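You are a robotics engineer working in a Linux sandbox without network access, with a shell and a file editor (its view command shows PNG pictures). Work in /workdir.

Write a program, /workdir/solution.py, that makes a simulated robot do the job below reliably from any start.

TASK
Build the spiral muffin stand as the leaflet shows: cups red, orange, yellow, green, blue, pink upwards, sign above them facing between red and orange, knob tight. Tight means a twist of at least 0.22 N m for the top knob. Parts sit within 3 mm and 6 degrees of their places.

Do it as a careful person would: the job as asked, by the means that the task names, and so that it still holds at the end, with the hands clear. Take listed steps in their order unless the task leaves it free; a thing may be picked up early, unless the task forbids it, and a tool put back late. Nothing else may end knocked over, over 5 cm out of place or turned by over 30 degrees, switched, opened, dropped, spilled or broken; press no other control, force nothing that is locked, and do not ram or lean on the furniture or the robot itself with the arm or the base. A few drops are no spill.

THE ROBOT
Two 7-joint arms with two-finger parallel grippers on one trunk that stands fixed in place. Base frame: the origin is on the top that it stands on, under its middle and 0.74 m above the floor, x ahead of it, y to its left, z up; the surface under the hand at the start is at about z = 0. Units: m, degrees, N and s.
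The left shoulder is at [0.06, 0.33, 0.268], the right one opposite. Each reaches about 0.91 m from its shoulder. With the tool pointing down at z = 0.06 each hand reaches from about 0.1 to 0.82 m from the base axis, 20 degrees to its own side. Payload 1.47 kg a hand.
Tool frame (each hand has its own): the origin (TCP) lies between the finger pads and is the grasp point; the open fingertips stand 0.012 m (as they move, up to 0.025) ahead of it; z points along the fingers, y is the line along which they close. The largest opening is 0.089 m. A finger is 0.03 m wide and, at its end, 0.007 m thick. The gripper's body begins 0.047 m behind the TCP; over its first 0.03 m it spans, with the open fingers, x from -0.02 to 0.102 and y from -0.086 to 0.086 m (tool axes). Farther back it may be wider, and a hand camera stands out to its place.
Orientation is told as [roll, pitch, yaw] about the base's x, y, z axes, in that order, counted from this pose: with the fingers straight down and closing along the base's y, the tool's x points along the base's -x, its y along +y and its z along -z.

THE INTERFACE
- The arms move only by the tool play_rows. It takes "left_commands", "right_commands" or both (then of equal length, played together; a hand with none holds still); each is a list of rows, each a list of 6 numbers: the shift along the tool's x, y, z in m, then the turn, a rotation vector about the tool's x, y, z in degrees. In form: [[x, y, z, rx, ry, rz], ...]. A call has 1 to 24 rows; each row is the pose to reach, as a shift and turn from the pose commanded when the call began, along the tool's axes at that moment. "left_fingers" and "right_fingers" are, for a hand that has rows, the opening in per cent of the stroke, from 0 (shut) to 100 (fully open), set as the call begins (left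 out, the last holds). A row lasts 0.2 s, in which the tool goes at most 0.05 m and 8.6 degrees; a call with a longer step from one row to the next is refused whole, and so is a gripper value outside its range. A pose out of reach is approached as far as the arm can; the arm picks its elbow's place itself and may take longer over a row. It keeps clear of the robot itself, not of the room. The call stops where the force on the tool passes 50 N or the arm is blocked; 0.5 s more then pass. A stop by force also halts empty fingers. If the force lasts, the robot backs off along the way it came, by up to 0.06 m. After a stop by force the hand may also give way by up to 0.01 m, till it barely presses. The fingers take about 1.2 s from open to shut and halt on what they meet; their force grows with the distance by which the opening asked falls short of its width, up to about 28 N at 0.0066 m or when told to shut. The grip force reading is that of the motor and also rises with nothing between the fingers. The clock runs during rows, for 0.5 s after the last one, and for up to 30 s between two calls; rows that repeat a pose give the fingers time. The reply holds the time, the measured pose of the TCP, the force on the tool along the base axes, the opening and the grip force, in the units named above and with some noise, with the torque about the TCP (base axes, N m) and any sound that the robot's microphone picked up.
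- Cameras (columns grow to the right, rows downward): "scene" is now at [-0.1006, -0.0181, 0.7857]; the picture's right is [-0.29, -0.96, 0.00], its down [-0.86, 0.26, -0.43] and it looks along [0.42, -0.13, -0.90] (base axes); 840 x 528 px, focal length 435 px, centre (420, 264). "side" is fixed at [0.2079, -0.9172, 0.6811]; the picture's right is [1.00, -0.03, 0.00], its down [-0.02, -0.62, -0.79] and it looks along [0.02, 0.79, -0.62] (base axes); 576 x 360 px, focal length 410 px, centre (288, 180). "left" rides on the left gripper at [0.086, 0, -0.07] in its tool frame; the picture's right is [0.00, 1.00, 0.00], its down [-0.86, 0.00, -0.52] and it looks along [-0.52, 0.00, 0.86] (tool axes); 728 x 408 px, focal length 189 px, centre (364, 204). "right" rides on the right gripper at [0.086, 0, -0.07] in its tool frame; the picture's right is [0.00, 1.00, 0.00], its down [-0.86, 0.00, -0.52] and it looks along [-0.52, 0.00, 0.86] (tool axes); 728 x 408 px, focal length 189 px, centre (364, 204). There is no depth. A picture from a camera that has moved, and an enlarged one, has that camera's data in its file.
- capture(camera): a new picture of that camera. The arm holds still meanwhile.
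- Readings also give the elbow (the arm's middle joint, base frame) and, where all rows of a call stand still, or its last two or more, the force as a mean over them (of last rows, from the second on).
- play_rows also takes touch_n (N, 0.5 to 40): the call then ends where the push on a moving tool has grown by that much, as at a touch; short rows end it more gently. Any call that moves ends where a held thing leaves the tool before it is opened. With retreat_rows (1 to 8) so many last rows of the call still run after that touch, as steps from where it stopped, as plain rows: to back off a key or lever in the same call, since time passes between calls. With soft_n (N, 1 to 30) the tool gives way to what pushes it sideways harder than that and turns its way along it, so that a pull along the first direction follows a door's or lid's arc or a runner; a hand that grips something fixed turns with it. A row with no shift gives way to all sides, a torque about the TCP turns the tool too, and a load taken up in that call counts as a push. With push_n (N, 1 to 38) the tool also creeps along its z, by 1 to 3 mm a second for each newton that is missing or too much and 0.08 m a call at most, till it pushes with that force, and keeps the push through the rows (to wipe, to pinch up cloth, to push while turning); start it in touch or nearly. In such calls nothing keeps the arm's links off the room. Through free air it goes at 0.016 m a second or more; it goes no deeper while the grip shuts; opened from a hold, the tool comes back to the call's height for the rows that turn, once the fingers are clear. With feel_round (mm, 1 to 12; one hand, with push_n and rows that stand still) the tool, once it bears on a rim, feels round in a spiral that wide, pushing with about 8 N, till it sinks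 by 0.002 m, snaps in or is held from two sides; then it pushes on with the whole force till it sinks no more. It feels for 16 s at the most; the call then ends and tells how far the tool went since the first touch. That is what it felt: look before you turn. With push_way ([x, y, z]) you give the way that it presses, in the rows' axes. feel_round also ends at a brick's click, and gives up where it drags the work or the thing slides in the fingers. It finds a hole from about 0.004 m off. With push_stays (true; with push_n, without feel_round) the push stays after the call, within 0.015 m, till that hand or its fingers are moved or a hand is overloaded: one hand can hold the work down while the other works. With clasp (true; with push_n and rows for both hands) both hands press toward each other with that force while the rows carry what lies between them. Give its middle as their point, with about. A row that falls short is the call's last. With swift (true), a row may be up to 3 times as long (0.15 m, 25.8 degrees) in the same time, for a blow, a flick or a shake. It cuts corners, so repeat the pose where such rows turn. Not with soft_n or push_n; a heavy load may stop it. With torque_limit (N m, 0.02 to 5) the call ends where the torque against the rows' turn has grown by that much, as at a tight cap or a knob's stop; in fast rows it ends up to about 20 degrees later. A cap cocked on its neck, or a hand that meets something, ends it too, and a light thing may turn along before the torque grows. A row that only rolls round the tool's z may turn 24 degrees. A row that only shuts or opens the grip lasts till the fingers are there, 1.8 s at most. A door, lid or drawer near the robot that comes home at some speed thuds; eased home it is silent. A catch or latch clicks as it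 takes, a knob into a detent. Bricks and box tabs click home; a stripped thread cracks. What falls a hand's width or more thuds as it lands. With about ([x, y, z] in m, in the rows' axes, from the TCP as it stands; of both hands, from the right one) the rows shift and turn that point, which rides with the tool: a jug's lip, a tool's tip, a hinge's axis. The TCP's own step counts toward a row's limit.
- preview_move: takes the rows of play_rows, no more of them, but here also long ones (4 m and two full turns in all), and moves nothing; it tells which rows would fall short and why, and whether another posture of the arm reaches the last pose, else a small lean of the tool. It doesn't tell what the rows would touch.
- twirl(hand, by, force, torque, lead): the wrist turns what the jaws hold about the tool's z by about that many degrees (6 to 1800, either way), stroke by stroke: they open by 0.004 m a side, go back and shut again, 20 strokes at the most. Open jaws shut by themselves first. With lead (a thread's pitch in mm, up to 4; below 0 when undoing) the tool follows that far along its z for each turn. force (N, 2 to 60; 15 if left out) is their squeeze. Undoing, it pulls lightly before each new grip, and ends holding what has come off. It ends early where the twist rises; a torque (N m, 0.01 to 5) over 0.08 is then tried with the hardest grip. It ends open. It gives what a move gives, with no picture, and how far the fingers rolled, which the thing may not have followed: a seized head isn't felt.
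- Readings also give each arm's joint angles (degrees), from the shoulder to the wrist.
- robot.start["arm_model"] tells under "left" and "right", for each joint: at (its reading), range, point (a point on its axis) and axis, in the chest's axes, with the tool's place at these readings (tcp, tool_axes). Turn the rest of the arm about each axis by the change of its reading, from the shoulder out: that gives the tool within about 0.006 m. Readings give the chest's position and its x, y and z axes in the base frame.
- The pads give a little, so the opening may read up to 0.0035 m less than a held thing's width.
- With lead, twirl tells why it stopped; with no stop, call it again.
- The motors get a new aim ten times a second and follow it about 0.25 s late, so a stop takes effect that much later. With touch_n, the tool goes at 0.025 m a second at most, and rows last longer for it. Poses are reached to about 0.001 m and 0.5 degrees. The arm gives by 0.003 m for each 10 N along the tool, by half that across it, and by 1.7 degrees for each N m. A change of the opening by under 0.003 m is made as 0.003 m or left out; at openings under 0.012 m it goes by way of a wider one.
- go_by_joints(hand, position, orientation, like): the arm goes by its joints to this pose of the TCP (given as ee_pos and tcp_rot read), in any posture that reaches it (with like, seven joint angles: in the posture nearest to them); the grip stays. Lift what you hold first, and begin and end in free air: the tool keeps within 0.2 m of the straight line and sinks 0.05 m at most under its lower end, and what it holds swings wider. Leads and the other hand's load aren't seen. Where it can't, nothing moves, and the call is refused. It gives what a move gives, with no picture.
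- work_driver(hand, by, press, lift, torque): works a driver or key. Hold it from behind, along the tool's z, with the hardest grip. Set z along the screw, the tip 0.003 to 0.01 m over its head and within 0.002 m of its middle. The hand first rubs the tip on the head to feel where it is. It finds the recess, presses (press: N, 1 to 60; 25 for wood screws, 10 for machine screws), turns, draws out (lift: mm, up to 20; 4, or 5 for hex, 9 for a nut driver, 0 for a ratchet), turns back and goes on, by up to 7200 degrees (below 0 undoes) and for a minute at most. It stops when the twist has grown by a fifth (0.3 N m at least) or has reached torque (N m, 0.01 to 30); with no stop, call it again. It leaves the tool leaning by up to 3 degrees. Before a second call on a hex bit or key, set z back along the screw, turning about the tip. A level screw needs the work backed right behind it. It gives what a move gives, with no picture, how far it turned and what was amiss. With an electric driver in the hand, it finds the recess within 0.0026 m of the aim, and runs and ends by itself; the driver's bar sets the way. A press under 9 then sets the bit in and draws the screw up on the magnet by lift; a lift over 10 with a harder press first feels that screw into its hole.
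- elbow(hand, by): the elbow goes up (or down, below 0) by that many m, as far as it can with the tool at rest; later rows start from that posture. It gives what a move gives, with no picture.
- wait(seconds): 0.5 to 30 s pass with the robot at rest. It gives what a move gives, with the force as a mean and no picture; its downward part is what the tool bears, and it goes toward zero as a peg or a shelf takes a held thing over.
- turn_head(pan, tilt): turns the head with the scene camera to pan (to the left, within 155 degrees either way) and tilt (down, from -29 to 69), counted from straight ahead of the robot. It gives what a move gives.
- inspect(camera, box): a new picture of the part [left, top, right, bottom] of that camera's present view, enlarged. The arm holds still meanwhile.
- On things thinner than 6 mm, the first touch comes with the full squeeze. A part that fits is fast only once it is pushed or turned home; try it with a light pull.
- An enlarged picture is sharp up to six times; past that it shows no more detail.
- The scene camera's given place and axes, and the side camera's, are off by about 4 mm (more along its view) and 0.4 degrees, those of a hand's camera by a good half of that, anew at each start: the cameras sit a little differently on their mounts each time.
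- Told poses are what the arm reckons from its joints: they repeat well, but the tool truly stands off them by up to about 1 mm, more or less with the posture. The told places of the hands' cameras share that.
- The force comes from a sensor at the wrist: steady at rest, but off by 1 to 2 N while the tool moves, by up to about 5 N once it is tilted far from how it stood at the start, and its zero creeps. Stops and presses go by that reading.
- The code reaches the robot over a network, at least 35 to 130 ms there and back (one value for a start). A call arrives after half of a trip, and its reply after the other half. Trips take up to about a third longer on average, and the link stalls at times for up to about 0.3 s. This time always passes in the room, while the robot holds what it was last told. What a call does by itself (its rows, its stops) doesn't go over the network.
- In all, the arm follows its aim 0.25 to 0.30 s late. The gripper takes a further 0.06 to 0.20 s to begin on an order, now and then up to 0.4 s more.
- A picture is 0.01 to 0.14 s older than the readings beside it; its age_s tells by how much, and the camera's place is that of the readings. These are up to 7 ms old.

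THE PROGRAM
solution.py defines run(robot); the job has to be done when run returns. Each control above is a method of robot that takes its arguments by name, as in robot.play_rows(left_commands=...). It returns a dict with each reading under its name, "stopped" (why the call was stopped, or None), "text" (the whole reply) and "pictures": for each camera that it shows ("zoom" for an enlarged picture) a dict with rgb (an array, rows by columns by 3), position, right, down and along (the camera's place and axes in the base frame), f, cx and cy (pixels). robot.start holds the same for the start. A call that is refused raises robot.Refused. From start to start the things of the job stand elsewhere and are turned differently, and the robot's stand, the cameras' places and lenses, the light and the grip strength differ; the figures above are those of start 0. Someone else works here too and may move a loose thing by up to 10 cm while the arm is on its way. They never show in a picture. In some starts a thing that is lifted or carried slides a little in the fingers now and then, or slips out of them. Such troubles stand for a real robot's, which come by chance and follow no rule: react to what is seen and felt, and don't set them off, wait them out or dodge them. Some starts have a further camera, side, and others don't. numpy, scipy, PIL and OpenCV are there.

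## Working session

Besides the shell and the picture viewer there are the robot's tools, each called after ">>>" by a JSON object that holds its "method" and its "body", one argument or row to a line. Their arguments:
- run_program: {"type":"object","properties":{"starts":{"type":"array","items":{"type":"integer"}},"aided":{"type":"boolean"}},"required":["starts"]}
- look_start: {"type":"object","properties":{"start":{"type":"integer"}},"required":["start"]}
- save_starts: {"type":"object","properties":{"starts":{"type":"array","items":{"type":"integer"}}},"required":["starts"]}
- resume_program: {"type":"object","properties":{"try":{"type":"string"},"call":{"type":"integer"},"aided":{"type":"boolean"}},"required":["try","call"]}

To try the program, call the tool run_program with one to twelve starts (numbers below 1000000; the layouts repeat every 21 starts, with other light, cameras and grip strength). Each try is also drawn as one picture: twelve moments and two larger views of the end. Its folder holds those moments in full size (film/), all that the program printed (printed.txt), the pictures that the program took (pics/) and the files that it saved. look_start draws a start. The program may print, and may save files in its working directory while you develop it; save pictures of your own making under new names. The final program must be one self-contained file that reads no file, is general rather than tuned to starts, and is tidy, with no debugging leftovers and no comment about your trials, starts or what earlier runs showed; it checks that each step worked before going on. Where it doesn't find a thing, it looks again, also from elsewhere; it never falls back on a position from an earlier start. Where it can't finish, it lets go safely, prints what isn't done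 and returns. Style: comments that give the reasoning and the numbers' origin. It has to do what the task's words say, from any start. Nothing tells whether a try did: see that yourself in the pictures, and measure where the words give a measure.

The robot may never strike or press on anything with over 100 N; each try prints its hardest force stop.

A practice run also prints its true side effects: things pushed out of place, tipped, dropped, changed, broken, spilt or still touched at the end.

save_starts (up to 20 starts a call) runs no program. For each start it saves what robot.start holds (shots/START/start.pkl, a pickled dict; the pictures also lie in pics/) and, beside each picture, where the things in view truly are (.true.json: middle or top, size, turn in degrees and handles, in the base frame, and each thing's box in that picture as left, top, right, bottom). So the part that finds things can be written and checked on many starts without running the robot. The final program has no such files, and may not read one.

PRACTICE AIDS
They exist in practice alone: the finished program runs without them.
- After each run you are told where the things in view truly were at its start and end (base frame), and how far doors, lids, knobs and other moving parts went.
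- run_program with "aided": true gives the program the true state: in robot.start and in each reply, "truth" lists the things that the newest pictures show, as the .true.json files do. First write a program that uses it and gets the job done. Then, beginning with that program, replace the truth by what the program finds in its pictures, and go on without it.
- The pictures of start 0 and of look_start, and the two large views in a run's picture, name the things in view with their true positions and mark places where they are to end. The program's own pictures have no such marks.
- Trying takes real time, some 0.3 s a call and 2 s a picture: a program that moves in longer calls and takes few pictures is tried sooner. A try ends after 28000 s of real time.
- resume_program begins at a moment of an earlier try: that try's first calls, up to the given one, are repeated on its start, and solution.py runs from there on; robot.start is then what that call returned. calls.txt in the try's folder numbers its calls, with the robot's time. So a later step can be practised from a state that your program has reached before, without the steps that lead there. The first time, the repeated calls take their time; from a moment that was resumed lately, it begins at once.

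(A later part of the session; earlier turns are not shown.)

>>> {"method": "run_program", "body": {
  "starts": [306,311,312,313,314,315,316,317,318,319,320,327],
  "aided": false
}}

```text
start 306: the program ran to its end; ended at 1281 s after 809 calls; force stops 0; side effects: none; picture: runs/053_start306/film.png
truly, at the start (base frame, m): stand foot middle [0.146, 0.014, 0.122], turned 90.0 degrees; thick collar middle [0.286, 0.105, 0.009], turned 99.0 degrees; stand arm middle [0.21, 0.189, 0.013], turned 110.0 degrees; red muffin cup middle [0.315, -0.341, 0.014], turned -25.0 degrees; stand arm middle [0.063, 0.213, 0.013], turned -151.0 degrees; orange muffin cup middle [0.403, 0.345, 0.014], turned 56.0 degrees; stand arm middle [0.434, 0.189, 0.013], turned 97.0 degrees; yellow muffin cup middle [0.528, -0.224, 0.014], turned -91.0 degrees; stand arm middle [0.185, -0.397, 0.013], turned 139.0 degrees; green muffin cup middle [0.314, 0.189, 0.014], turned -91.0 degrees; stand arm middle [0.272, -0.17, 0.013], turned -118.0 degrees; blue muffin cup middle [0.169, -0.197, 0.014], turned -66.0 degrees; stand arm middle [0.29, -0.006, 0.013], turned 60.0 degrees; pink muffin cup middle [0.276, 0.311, 0.014], turned -65.0 degrees; name sign middle [0.467, -0.087, 0.013], turned -86.0 degrees; thin collar middle [0.461, -0.174, 0.004], turned 162.0 degrees
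truly, at the end (base frame, m): stand foot middle [0.146, 0.014, 0.122], turned 90.0 degrees; thick collar middle [0.146, 0.014, 0.031], turned 149.0 degrees; stand arm middle [0.146, 0.056, 0.13], turned 89.0 degrees; red muffin cup middle [0.145, -0.071, 0.061], turned -131.0 degrees; stand arm middle [0.11, -0.006, 0.182], turned -150.0 degrees; orange muffin cup middle [0.219, -0.03, 0.087], turned 101.0 degrees; stand arm middle [0.182, -0.007, 0.079], turned -31.0 degrees; yellow muffin cup middle [0.22, 0.055, 0.113], turned -46.0 degrees; stand arm middle [0.11, 0.035, 0.156], turned 150.0 degrees; green muffin cup middle [0.147, 0.099, 0.138], turned -91.0 degrees; stand arm middle [0.145, -0.027, 0.053], turned -91.0 degrees; blue muffin cup middle [0.073, 0.057, 0.164], turned -66.0 degrees; stand arm middle [0.182, 0.034, 0.104], turned 29.0 degrees; pink muffin cup middle [0.073, -0.028, 0.19], turned -20.0 degrees; name sign middle [0.147, 0.013, 0.208], turned 30.0 degrees; thin collar middle [0.147, 0.014, 0.224], turned 149.0 degrees
Looking again, since the right arm found no free way.
The knob has borne a twist of 0.34 N m.
The muffin stand is built.

start 311: the program ran to its end; ended at 1220 s after 790 calls; force stops 0; side effects: none; picture: runs/053_start311/film.png
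truly, at the start (base frame, m): stand foot middle [0.29, -0.05, 0.122], turned -90.0 degrees; thick collar middle [0.111, -0.032, 0.009], turned 71.0 degrees; stand arm middle [0.181, 0.119, 0.013], turned 34.0 degrees; red muffin cup middle [0.3, -0.334, 0.014], turned -84.0 degrees; stand arm middle [0.445, 0.047, 0.013], turned 122.0 degrees; orange muffin cup middle [0.452, 0.296, 0.014], turned -44.0 degrees; stand arm middle [0.324, 0.116, 0.013], turned -44.0 degrees; yellow muffin cup middle [0.405, -0.248, 0.014], turned -97.0 degrees; stand arm middle [0.162, -0.211, 0.013], turned 124.0 degrees; green muffin cup middle [0.119, 0.223, 0.014], turned -67.0 degrees; stand arm middle [0.312, -0.216, 0.013], turned 89.0 degrees; blue muffin cup middle [0.193, -0.335, 0.014], turned -123.0 degrees; stand arm middle [0.327, -0.432, 0.013], turned 174.0 degrees; pink muffin cup middle [0.336, 0.281, 0.014], turned -119.0 degrees; name sign middle [0.489, -0.196, 0.013], turned -83.0 degrees; thin collar middle [0.498, -0.084, 0.004], turned -129.0 degrees
truly, at the end (base frame, m): stand foot middle [0.29, -0.05, 0.122], turned -90.0 degrees; thick collar middle [0.29, -0.05, 0.031], turned 30.0 degrees; stand arm middle [0.326, -0.03, 0.079], turned 30.0 degrees; red muffin cup middle [0.363, -0.092, 0.061], turned -146.0 degrees; stand arm middle [0.29, -0.009, 0.105], turned 90.0 degrees; orange muffin cup middle [0.363, -0.009, 0.087], turned 75.0 degrees; stand arm middle [0.326, -0.071, 0.053], turned -30.0 degrees; yellow muffin cup middle [0.29, 0.034, 0.113], turned -81.0 degrees; stand arm middle [0.254, -0.03, 0.13], turned 150.0 degrees; green muffin cup middle [0.217, -0.008, 0.138], turned 113.0 degrees; stand arm middle [0.29, -0.092, 0.182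], turned -90.0 degrees; blue muffin cup middle [0.216, -0.093, 0.164], turned 42.0 degrees; stand arm middle [0.254, -0.071, 0.156], turned -150.0 degrees; pink muffin cup middle [0.29, -0.135, 0.19], turned -104.0 degrees; name sign middle [0.292, -0.05, 0.208], turned 90.0 degrees; thin collar middle [0.291, -0.05, 0.225], turned -90.0 degrees
The knob has borne a twist of 0.34 N m.
The muffin stand is built.

start 312: the program ran to its end; ended at 1306 s after 850 calls; force stops 0; side effects: none; picture: runs/053_start312/film.png
truly, at the start (base frame, m): stand foot middle [0.29, 0.0, 0.122], turned -90.0 degrees; thick collar middle [0.129, -0.071, 0.009], turned 46.0 degrees; stand arm middle [0.127, 0.217, 0.013], turned 48.0 degrees; red muffin cup middle [0.314, -0.347, 0.014], turned -93.0 degrees; stand arm middle [0.238, 0.173, 0.013], turned 71.0 degrees; orange muffin cup middle [0.413, 0.309, 0.014], turned 91.0 degrees; stand arm middle [0.344, 0.167, 0.013], turned 110.0 degrees; yellow muffin cup middle [0.485, -0.271, 0.014], turned -80.0 degrees; stand arm middle [0.101, 0.028, 0.013], turned 76.0 degrees; green muffin cup middle [0.196, 0.32, 0.014], turned -93.0 degrees; stand arm middle [0.471, -0.052, 0.013], turned -179.0 degrees; blue muffin cup middle [0.159, -0.232, 0.014], turned -96.0 degrees; stand arm middle [0.249, -0.167, 0.013], turned -77.0 degrees; pink muffin cup middle [0.327, 0.334, 0.014], turned -84.0 degrees; name sign middle [0.409, -0.177, 0.013], turned -86.0 degrees; thin collar middle [0.17, 0.032, 0.004], turned -159.0 degrees
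truly, at the end (base frame, m): stand foot middle [0.29, 0.0, 0.122], turned -90.0 degrees; thick collar middle [0.29, 0.0, 0.031], turned 29.0 degrees; stand arm middle [0.254, 0.02, 0.13], turned 150.0 degrees; red muffin cup middle [0.363, -0.043, 0.061], turned 176.0 degrees; stand arm middle [0.29, 0.041, 0.105], turned 90.0 degrees; orange muffin cup middle [0.363, 0.042, 0.087], turned 166.0 degrees; stand arm middle [0.326, 0.02, 0.079], turned 30.0 degrees; yellow muffin cup middle [0.291, 0.084, 0.113], turned -19.0 degrees; stand arm middle [0.29, -0.041, 0.182], turned -90.0 degrees; green muffin cup middle [0.216, 0.042, 0.138], turned 87.0 degrees; stand arm middle [0.326, -0.021, 0.053], turned -30.0 degrees; blue muffin cup middle [0.217, -0.042, 0.164], turned 114.0 degrees; stand arm middle [0.254, -0.021, 0.156], turned -150.0 degrees; pink muffin cup middle [0.29, -0.085, 0.19], turned -55.0 degrees; name sign middle [0.292, 0.0, 0.208], turned 90.0 degrees; thin collar middle [0.29, 0.0, 0.225], turned -90.0 degrees
The knob has borne a twist of 0.34 N m.
The muffin stand is built.

start 313: the program ran to its end; ended at 1214 s after 804 calls; force stops 0; side effects: none; picture: runs/053_start313/film.png
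truly, at the start (base frame, m): stand foot middle [0.268, -0.116, 0.122], turned -81.0 degrees; thick collar middle [0.39, 0.262, 0.009], turned 81.0 degrees; stand arm middle [0.196, 0.086, 0.013], turned -84.0 degrees; red muffin cup middle [0.3, -0.389, 0.014], turned -82.0 degrees; stand arm middle [0.079, 0.027, 0.013], turned -93.0 degrees; orange muffin cup middle [0.403, 0.052, 0.014], turned -71.0 degrees; stand arm middle [0.289, 0.067, 0.013], turned 60.0 degrees; yellow muffin cup middle [0.386, -0.43, 0.014], turned -103.0 degrees; stand arm middle [0.265, -0.276, 0.013], turned -38.0 degrees; green muffin cup middle [0.214, 0.197, 0.014], turned -83.0 degrees; stand arm middle [0.095, -0.164, 0.013], turned 143.0 degrees; blue muffin cup middle [0.184, -0.382, 0.014], turned -80.0 degrees; stand arm middle [0.483, -0.38, 0.013], turned -115.0 degrees; pink muffin cup middle [0.394, 0.144, 0.014], turned -104.0 degrees; name sign middle [0.36, -0.276, 0.013], turned -102.0 degrees; thin collar middle [0.417, -0.035, 0.004], turned 78.0 degrees
truly, at the end (base frame, m): stand foot middle [0.269, -0.116, 0.122], turned -81.0 degrees; thick collar middle [0.269, -0.116, 0.031], turned 99.0 degrees; stand arm middle [0.262, -0.076, 0.105], turned 99.0 degrees; red muffin cup middle [0.348, -0.147, 0.061], turned -102.0 degrees; stand arm middle [0.275, -0.157, 0.182], turned -82.0 degrees; orange muffin cup middle [0.334, -0.063, 0.087], turned -136.0 degrees; stand arm middle [0.3, -0.09, 0.079], turned 39.0 degrees; yellow muffin cup middle [0.255, -0.033, 0.113], turned -18.0 degrees; stand arm middle [0.236, -0.142, 0.156], turned -142.0 degrees; green muffin cup middle [0.189, -0.086, 0.138], turned 1.0 degrees; stand arm middle [0.23, -0.102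, 0.13], turned 159.0 degrees; blue muffin cup middle [0.202, -0.17, 0.164], turned -54.0 degrees; stand arm middle [0.307, -0.131, 0.053], turned -21.0 degrees; pink muffin cup middle [0.281, -0.2, 0.19], turned -156.0 degrees; name sign middle [0.27, -0.116, 0.208], turned 98.0 degrees; thin collar middle [0.269, -0.116, 0.224], turned 38.0 degrees
Looking again, since the blue cup does not lie as it was seen.
The knob has borne a twist of 0.34 N m.
The muffin stand is built.

start 314: the program ran to its end; ended at 1253 s after 823 calls; force stops 0; side effects: none; picture: runs/053_start314/film.png
truly, at the start (base frame, m): stand foot middle [0.296, -0.038, 0.122], turned -90.0 degrees; thick collar middle [0.423, 0.069, 0.009], turned -99.0 degrees; stand arm middle [0.107, 0.107, 0.013], turned 105.0 degrees; red muffin cup middle [0.328, -0.379, 0.014], turned -87.0 degrees; stand arm middle [0.307, 0.125, 0.013], turned 88.0 degrees; orange muffin cup middle [0.489, 0.144, 0.014], turned -93.0 degrees; stand arm middle [0.457, 0.257, 0.013], turned 90.0 degrees; yellow muffin cup middle [0.514, -0.286, 0.014], turned -38.0 degrees; stand arm middle [0.183, -0.23, 0.013], turned -61.0 degrees; green muffin cup middle [0.189, 0.254, 0.014], turned -64.0 degrees; stand arm middle [0.097, -0.062, 0.013], turned 103.0 degrees; blue muffin cup middle [0.237, -0.373, 0.014], turned -83.0 degrees; stand arm middle [0.3, -0.209, 0.013], turned 87.0 degrees; pink muffin cup middle [0.281, 0.262, 0.014], turned -89.0 degrees; name sign middle [0.387, -0.216, 0.013], turned -83.0 degrees; thin collar middle [0.278, 0.326, 0.004], turned 19.0 degrees
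truly, at the end (base frame, m): stand foot middle [0.296, -0.038, 0.122], turned -90.0 degrees; thick collar middle [0.296, -0.038, 0.031], turned -91.0 degrees; stand arm middle [0.332, -0.018, 0.079], turned 30.0 degrees; red muffin cup middle [0.369, -0.081, 0.061], turned 93.0 degrees; stand arm middle [0.296, 0.003, 0.105], turned 90.0 degrees; orange muffin cup middle [0.37, 0.004, 0.087], turned 131.0 degrees; stand arm middle [0.297, -0.08, 0.182], turned -90.0 degrees; yellow muffin cup middle [0.297, 0.047, 0.113], turned 37.0 degrees; stand arm middle [0.332, -0.059, 0.053], turned -30.0 degrees; green muffin cup middle [0.223, 0.004, 0.138], turned 102.0 degrees; stand arm middle [0.26, -0.018, 0.13], turned 150.0 degrees; blue muffin cup middle [0.223, -0.081, 0.164], turned -9.0 degrees; stand arm middle [0.26, -0.059, 0.156], turned -150.0 degrees; pink muffin cup middle [0.297, -0.123, 0.19], turned -74.0 degrees; name sign middle [0.298, -0.038, 0.208], turned 90.0 degrees; thin collar middle [0.297, -0.038, 0.224], turned -30.0 degrees
Looking again, since the thick collar does not lie as it was seen.
The knob has borne a twist of 0.34 N m.
The muffin stand is built.

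start 315: the program ran to its end; ended at 1246 s after 827 calls; force stops 0; side effects: none; picture: runs/053_start315/film.png
truly, at the start (base frame, m): stand foot middle [0.276, -0.091, 0.122], turned -3.0 degrees; thick collar middle [0.065, -0.074, 0.009], turned -3.0 degrees; stand arm middle [0.418, 0.253, 0.013], turned 44.0 degrees; red muffin cup middle [0.216, -0.301, 0.014], turned -96.0 degrees; stand arm middle [0.141, 0.1, 0.013], turned 32.0 degrees; orange muffin cup middle [0.439, 0.074, 0.014], turned -65.0 degrees; stand arm middle [0.319, 0.068, 0.013], turned 173.0 degrees; yellow muffin cup middle [0.492, -0.334, 0.014], turned -85.0 degrees; stand arm middle [0.12, -0.455, 0.013], turned -148.0 degrees; green muffin cup middle [0.138, 0.212, 0.014], turned -113.0 degrees; stand arm middle [0.471, -0.162, 0.013], turned 110.0 degrees; blue muffin cup middle [0.238, -0.415, 0.014], turned -82.0 degrees; stand arm middle [0.309, -0.276, 0.013], turned -111.0 degrees; pink muffin cup middle [0.257, 0.162, 0.014], turned -94.0 degrees; name sign middle [0.386, -0.287, 0.013], turned -104.0 degrees; thin collar middle [0.25, 0.259, 0.004], turned 16.0 degrees
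truly, at the end (base frame, m): stand foot middle [0.276, -0.091, 0.122], turned -3.0 degrees; thick collar middle [0.275, -0.091, 0.031], turned 58.0 degrees; stand arm middle [0.297, -0.056, 0.105], turned 58.0 degrees; red muffin cup middle [0.315, -0.166, 0.061], turned -129.0 degrees; stand arm middle [0.317, -0.092, 0.079], turned -2.0 degrees; orange muffin cup middle [0.36, -0.094, 0.087], turned -82.0 degrees; stand arm middle [0.256, -0.054, 0.13], turned 118.0 degrees; yellow muffin cup middle [0.321, -0.019, 0.113], turned -28.0 degrees; stand arm middle [0.234, -0.089, 0.156], turned 177.0 degrees; green muffin cup middle [0.236, -0.016, 0.138], turned 109.0 degrees; stand arm middle [0.295, -0.128, 0.053], turned -62.0 degrees; blue muffin cup middle [0.191, -0.087, 0.164], turned 5.0 degrees; stand arm middle [0.253, -0.125, 0.182], turned -123.0 degrees; pink muffin cup middle [0.23, -0.162, 0.19], turned -156.0 degrees; name sign middle [0.277, -0.091, 0.208], turned 57.0 degrees; thin collar middle [0.276, -0.091, 0.224], turned -3.0 degrees
The knob has borne a twist of 0.34 N m.
The muffin stand is built.

start 316: the program ran to its end; ended at 1426 s after 900 calls; force stops 0; side effects: none; picture: runs/053_start316/film.png
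truly, at the start (base frame, m): stand foot middle [0.207, 0.255, 0.122], turned -89.0 degrees; thick collar middle [0.41, 0.411, 0.009], turned -94.0 degrees; stand arm middle [0.086, 0.437, 0.013], turned -168.0 degrees; red muffin cup middle [0.258, -0.02, 0.014], turned -79.0 degrees; stand arm middle [0.032, 0.184, 0.013], turned -134.0 degrees; orange muffin cup middle [0.383, 0.537, 0.014], turned -88.0 degrees; stand arm middle [0.333, 0.339, 0.013], turned 81.0 degrees; yellow muffin cup middle [0.356, -0.044, 0.014], turned -83.0 degrees; stand arm middle [0.318, -0.125, 0.013], turned -166.0 degrees; green muffin cup middle [0.109, 0.544, 0.014], turned -96.0 degrees; stand arm middle [0.447, 0.034, 0.013], turned -60.0 degrees; blue muffin cup middle [0.086, 0.065, 0.014], turned -102.0 degrees; stand arm middle [0.205, 0.073, 0.013], turned -163.0 degrees; pink muffin cup middle [0.284, 0.486, 0.014], turned -109.0 degrees; name sign middle [0.376, 0.171, 0.013], turned -132.0 degrees; thin collar middle [0.395, 0.296, 0.004], turned 159.0 degrees
truly, at the end (base frame, m): stand foot middle [0.233, 0.241, 0.122], turned -114.0 degrees; thick collar middle [0.234, 0.241, 0.031], turned -174.0 degrees; stand arm middle [0.209, 0.274, 0.156], turned 126.0 degrees; red muffin cup middle [0.199, 0.163, 0.061], turned -134.0 degrees; stand arm middle [0.192, 0.236, 0.182], turned -174.0 degrees; orange muffin cup middle [0.283, 0.171, 0.087], turned 158.0 degrees; stand arm middle [0.274, 0.245, 0.104], turned 6.0 degrees; yellow muffin cup middle [0.317, 0.25, 0.113], turned -62.0 degrees; stand arm middle [0.25, 0.279, 0.13], turned 66.0 degrees; green muffin cup middle [0.267, 0.318, 0.138], turned -164.0 degrees; stand arm middle [0.216, 0.203, 0.053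], turned -114.0 degrees; blue muffin cup middle [0.184, 0.309, 0.164], turned -141.0 degrees; stand arm middle [0.257, 0.207, 0.079], turned -54.0 degrees; pink muffin cup middle [0.149, 0.232, 0.19], turned 136.0 degrees; name sign middle [0.234, 0.239, 0.207], turned 6.0 degrees; thin collar middle [0.234, 0.24, 0.224], turned -175.0 degrees
The knob has borne a twist of 0.34 N m.
The muffin stand is built.

start 317: the program ran to its end; ended at 1301 s after 826 calls; force stops 0; side effects: none; picture: runs/053_start317/film.png
truly, at the start (base frame, m): stand foot middle [0.267, -0.195, 0.122], turned -94.0 degrees; thick collar middle [0.521, -0.289, 0.009], turned 164.0 degrees; stand arm middle [0.076, 0.095, 0.013], turned 159.0 degrees; red muffin cup middle [0.311, -0.532, 0.014], turned -86.0 degrees; stand arm middle [0.286, -0.024, 0.013], turned -106.0 degrees; orange muffin cup middle [0.456, 0.045, 0.014], turned -70.0 degrees; stand arm middle [0.24, 0.185, 0.013], turned -178.0 degrees; yellow muffin cup middle [0.519, -0.416, 0.014], turned -37.0 degrees; stand arm middle [0.208, -0.383, 0.013], turned -160.0 degrees; green muffin cup middle [0.203, 0.041, 0.014], turned -106.0 degrees; stand arm middle [0.083, -0.197, 0.013], turned 134.0 degrees; blue muffin cup middle [0.086, -0.468, 0.014], turned -110.0 degrees; stand arm middle [0.459, -0.15, 0.013], turned 117.0 degrees; pink muffin cup middle [0.358, 0.128, 0.014], turned -104.0 degrees; name sign middle [0.339, -0.37, 0.013], turned -64.0 degrees; thin collar middle [0.353, -0.046, 0.004], turned 100.0 degrees
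truly, at the end (base frame, m): stand foot middle [0.268, -0.195, 0.122], turned -94.0 degrees; thick collar middle [0.267, -0.195, 0.031], turned -155.0 degrees; stand arm middle [0.271, -0.153, 0.104], turned 85.0 degrees; red muffin cup middle [0.337, -0.243, 0.061], turned 179.0 degrees; stand arm middle [0.302, -0.218, 0.053], turned -35.0 degrees; orange muffin cup middle [0.344, -0.159, 0.087], turned 15.0 degrees; stand arm middle [0.23, -0.213, 0.156], turned -154.0 degrees; yellow muffin cup middle [0.274, -0.11, 0.112], turned 18.0 degrees; stand arm middle [0.233, -0.171, 0.13], turned 146.0 degrees; green muffin cup middle [0.197, -0.147, 0.138], turned -80.0 degrees; stand arm middle [0.265, -0.236, 0.182], turned -94.0 degrees; blue muffin cup middle [0.191, -0.231, 0.164], turned 66.0 degrees; stand arm middle [0.305, -0.177, 0.079], turned 25.0 degrees; pink muffin cup middle [0.262, -0.28, 0.19], turned -109.0 degrees; name sign middle [0.269, -0.195, 0.208], turned 86.0 degrees; thin collar middle [0.268, -0.194, 0.224], turned 85.0 degrees
The knob has borne a twist of 0.34 N m.
The muffin stand is built.

start 318: the program ran to its end; ended at 1305 s after 825 calls; force stops 0; side effects: none; picture: runs/053_start318/film.png
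truly, at the start (base frame, m): stand foot middle [0.325, 0.221, 0.122], turned 5.0 degrees; thick collar middle [0.463, -0.052, 0.009], turned 99.0 degrees; stand arm middle [0.15, 0.287, 0.013], turned 89.0 degrees; red muffin cup middle [0.304, -0.202, 0.014], turned -104.0 degrees; stand arm middle [0.154, 0.051, 0.013], turned 3.0 degrees; orange muffin cup middle [0.402, 0.361, 0.014], turned -75.0 degrees; stand arm middle [0.46, 0.119, 0.013], turned -75.0 degrees; yellow muffin cup middle [0.419, -0.217, 0.014], turned -96.0 degrees; stand arm middle [0.283, -0.08, 0.013], turned -33.0 degrees; green muffin cup middle [0.154, 0.429, 0.014], turned -89.0 degrees; stand arm middle [0.192, -0.269, 0.013], turned -166.0 degrees; blue muffin cup middle [0.13, -0.094, 0.014], turned -121.0 degrees; stand arm middle [0.292, 0.056, 0.013], turned -43.0 degrees; pink muffin cup middle [0.241, 0.376, 0.014], turned -59.0 degrees; name sign middle [0.376, -0.076, 0.013], turned 100.0 degrees; thin collar middle [0.144, 0.194, 0.004], turned -45.0 degrees
truly, at the end (base frame, m): stand foot middle [0.324, 0.221, 0.122], turned 4.0 degrees; thick collar middle [0.324, 0.221, 0.031], turned 64.0 degrees; stand arm middle [0.301, 0.255, 0.156], turned 124.0 degrees; red muffin cup middle [0.288, 0.145, 0.061], turned 139.0 degrees; stand arm middle [0.348, 0.187, 0.079], turned -56.0 degrees; orange muffin cup middle [0.372, 0.152, 0.087], turned -145.0 degrees; stand arm middle [0.283, 0.218, 0.182], turned -176.0 degrees; yellow muffin cup middle [0.408, 0.228, 0.113], turned -32.0 degrees; stand arm middle [0.365, 0.224, 0.104], turned 4.0 degrees; green muffin cup middle [0.361, 0.298, 0.138], turned -70.0 degrees; stand arm middle [0.342, 0.259, 0.13], turned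 64.0 degrees; blue muffin cup middle [0.276, 0.291, 0.164], turned -42.0 degrees; stand arm middle [0.306, 0.184, 0.053], turned -116.0 degrees; pink muffin cup middle [0.24, 0.214, 0.19], turned 139.0 degrees; name sign middle [0.325, 0.219, 0.207], turned 4.0 degrees; thin collar middle [0.324, 0.221, 0.224], turned 64.0 degrees
Looking again, since the arm has slid too far in the fingers.
The knob has borne a twist of 0.34 N m.
The muffin stand is built.

start 319: the program ran to its end; ended at 1232 s after 798 calls; force stops 0; side effects: none; picture: runs/053_start319/film.png
truly, at the start (base frame, m): stand foot middle [0.287, 0.136, 0.122], turned -88.0 degrees; thick collar middle [0.192, 0.287, 0.009], turned -58.0 degrees; stand arm middle [0.127, -0.001, 0.013], turned 110.0 degrees; red muffin cup middle [0.303, -0.206, 0.014], turned -101.0 degrees; stand arm middle [0.457, 0.252, 0.013], turned 98.0 degrees; orange muffin cup middle [0.452, 0.419, 0.014], turned 89.0 degrees; stand arm middle [0.45, 0.109, 0.013], turned -20.0 degrees; yellow muffin cup middle [0.527, -0.187, 0.014], turned 62.0 degrees; stand arm middle [0.225, -0.079, 0.013], turned -50.0 degrees; green muffin cup middle [0.281, 0.281, 0.014], turned -54.0 degrees; stand arm middle [0.145, -0.205, 0.013], turned -108.0 degrees; blue muffin cup middle [0.223, -0.193, 0.014], turned -90.0 degrees; stand arm middle [0.091, 0.175, 0.013], turned 24.0 degrees; pink muffin cup middle [0.368, 0.414, 0.014], turned -72.0 degrees; name sign middle [0.506, -0.068, 0.013], turned -134.0 degrees; thin collar middle [0.435, 0.025, 0.004], turned -117.0 degrees
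truly, at the end (base frame, m): stand foot middle [0.287, 0.136, 0.122], turned -89.0 degrees; thick collar middle [0.287, 0.136, 0.031], turned 151.0 degrees; stand arm middle [0.322, 0.158, 0.13], turned 32.0 degrees; red muffin cup middle [0.215, 0.092, 0.061], turned 125.0 degrees; stand arm middle [0.25, 0.156, 0.182], turned 151.0 degrees; orange muffin cup middle [0.289, 0.051, 0.087], turned -29.0 degrees; stand arm middle [0.288, 0.095, 0.079], turned -89.0 degrees; yellow muffin cup middle [0.361, 0.096, 0.113], turned 49.0 degrees; stand arm middle [0.251, 0.115, 0.053], turned -149.0 degrees; green muffin cup middle [0.359, 0.18, 0.138], turned -67.0 degrees; stand arm middle [0.323, 0.117, 0.105], turned -29.0 degrees; blue muffin cup middle [0.284, 0.221, 0.164], turned -43.0 degrees; stand arm middle [0.285, 0.178, 0.156], turned 92.0 degrees; pink muffin cup middle [0.212, 0.176, 0.19], turned -116.0 degrees; name sign middle [0.286, 0.134, 0.208], turned -29.0 degrees; thin collar middle [0.287, 0.136, 0.224], turned -89.0 degrees
The knob has borne a twist of 0.34 N m.
The muffin stand is built.

start 320: the program ran to its end; ended at 1222 s after 803 calls; force stops 0; side effects: none; picture: runs/053_start320/film.png
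truly, at the start (base frame, m): stand foot middle [0.261, -0.014, 0.122], turned -93.0 degrees; thick collar middle [0.052, 0.131, 0.009], turned -134.0 degrees; stand arm middle [0.039, 0.233, 0.013], turned -179.0 degrees; red muffin cup middle [0.195, -0.189, 0.014], turned -123.0 degrees; stand arm middle [0.146, 0.157, 0.013], turned 75.0 degrees; orange muffin cup middle [0.421, 0.346, 0.014], turned 179.0 degrees; stand arm middle [0.338, 0.181, 0.013], turned 108.0 degrees; yellow muffin cup middle [0.496, -0.167, 0.014], turned 156.0 degrees; stand arm middle [0.536, -0.047, 0.013], turned 73.0 degrees; green muffin cup middle [0.233, 0.313, 0.014], turned -89.0 degrees; stand arm middle [0.121, -0.187, 0.013], turned 88.0 degrees; blue muffin cup middle [0.183, -0.296, 0.014], turned -96.0 degrees; stand arm middle [0.425, 0.049, 0.013], turned -34.0 degrees; pink muffin cup middle [0.33, 0.289, 0.014], turned -101.0 degrees; name sign middle [0.365, -0.165, 0.013], turned -101.0 degrees; thin collar middle [0.44, 0.224, 0.004], turned -101.0 degrees
truly, at the end (base frame, m): stand foot middle [0.261, -0.014, 0.122], turned -93.0 degrees; thick collar middle [0.261, -0.013, 0.031], turned -33.0 degrees; stand arm middle [0.258, -0.055, 0.182], turned -93.0 degrees; red muffin cup middle [0.332, -0.06, 0.061], turned -111.0 degrees; stand arm middle [0.262, 0.028, 0.105], turned 89.0 degrees; orange muffin cup middle [0.336, 0.025, 0.087], turned -109.0 degrees; stand arm middle [0.297, 0.005, 0.079], turned 27.0 degrees; yellow muffin cup middle [0.262, 0.071, 0.113], turned -146.0 degrees; stand arm middle [0.226, 0.009, 0.13], turned 147.0 degrees; green muffin cup middle [0.189, 0.032, 0.138], turned -61.0 degrees; stand arm middle [0.224, -0.032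, 0.156], turned -153.0 degrees; blue muffin cup middle [0.185, -0.052, 0.164], turned 96.0 degrees; stand arm middle [0.295, -0.036, 0.053], turned -33.0 degrees; pink muffin cup middle [0.256, -0.098, 0.19], turned -135.0 degrees; name sign middle [0.262, -0.014, 0.208], turned 87.0 degrees; thin collar middle [0.261, -0.013, 0.224], turned -94.0 degrees
The knob has borne a twist of 0.34 N m.
The muffin stand is built.

start 327: the program ran to its end; ended at 1281 s after 837 calls; force stops 0; side effects: none; picture: runs/053_start327/film.png
truly, at the start (base frame, m): stand foot middle [0.146, 0.014, 0.122], turned 90.0 degrees; thick collar middle [0.286, 0.105, 0.009], turned 99.0 degrees; stand arm middle [0.21, 0.189, 0.013], turned 110.0 degrees; red muffin cup middle [0.315, -0.341, 0.014], turned -25.0 degrees; stand arm middle [0.063, 0.213, 0.013], turned -151.0 degrees; orange muffin cup middle [0.403, 0.345, 0.014], turned 56.0 degrees; stand arm middle [0.434, 0.189, 0.013], turned 97.0 degrees; yellow muffin cup middle [0.528, -0.224, 0.014], turned -91.0 degrees; stand arm middle [0.185, -0.397, 0.013], turned 139.0 degrees; green muffin cup middle [0.314, 0.189, 0.014], turned -91.0 degrees; stand arm middle [0.272, -0.17, 0.013], turned -118.0 degrees; blue muffin cup middle [0.169, -0.197, 0.014], turned -66.0 degrees; stand arm middle [0.29, -0.006, 0.013], turned 60.0 degrees; pink muffin cup middle [0.276, 0.311, 0.014], turned -65.0 degrees; name sign middle [0.467, -0.087, 0.013], turned -86.0 degrees; thin collar middle [0.461, -0.174, 0.004], turned 162.0 degrees
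truly, at the end (base frame, m): stand foot middle [0.146, 0.014, 0.122], turned 90.0 degrees; thick collar middle [0.146, 0.014, 0.031], turned 149.0 degrees; stand arm middle [0.146, 0.056, 0.13], turned 90.0 degrees; red muffin cup middle [0.146, -0.07, 0.061], turned -130.0 degrees; stand arm middle [0.11, -0.006, 0.182], turned -150.0 degrees; orange muffin cup middle [0.219, -0.028, 0.087], turned 101.0 degrees; stand arm middle [0.182, -0.007, 0.079], turned -30.0 degrees; yellow muffin cup middle [0.22, 0.056, 0.113], turned -45.0 degrees; stand arm middle [0.11, 0.035, 0.156], turned 150.0 degrees; green muffin cup middle [0.147, 0.099, 0.138], turned -91.0 degrees; stand arm middle [0.146, -0.027, 0.053], turned -90.0 degrees; blue muffin cup middle [0.073, 0.057, 0.164], turned -66.0 degrees; stand arm middle [0.182, 0.035, 0.104], turned 30.0 degrees; pink muffin cup middle [0.072, -0.028, 0.19], turned -19.0 degrees; name sign middle [0.147, 0.013, 0.208], turned 30.0 degrees; thin collar middle [0.147, 0.014, 0.224], turned 149.0 degrees
Looking again, since the right arm found no free way.
The knob has borne a twist of 0.34 N m.
The muffin stand is built.
```

```bash
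cd /workdir && cmp solution.py solution_053.py && echo same && wc -l solution.py && ls runs | tail -15 && grep -n -i -E "start [0-9]|trial|debug|earlier run|open\(" solution.py | head
```

```text
same
2225 solution.py
052_start309
052_start310
052_start50
053_start306
053_start311
053_start312
053_start313
053_start314
053_start315
053_start316
053_start317
053_start318
053_start319
053_start320
053_start327
```

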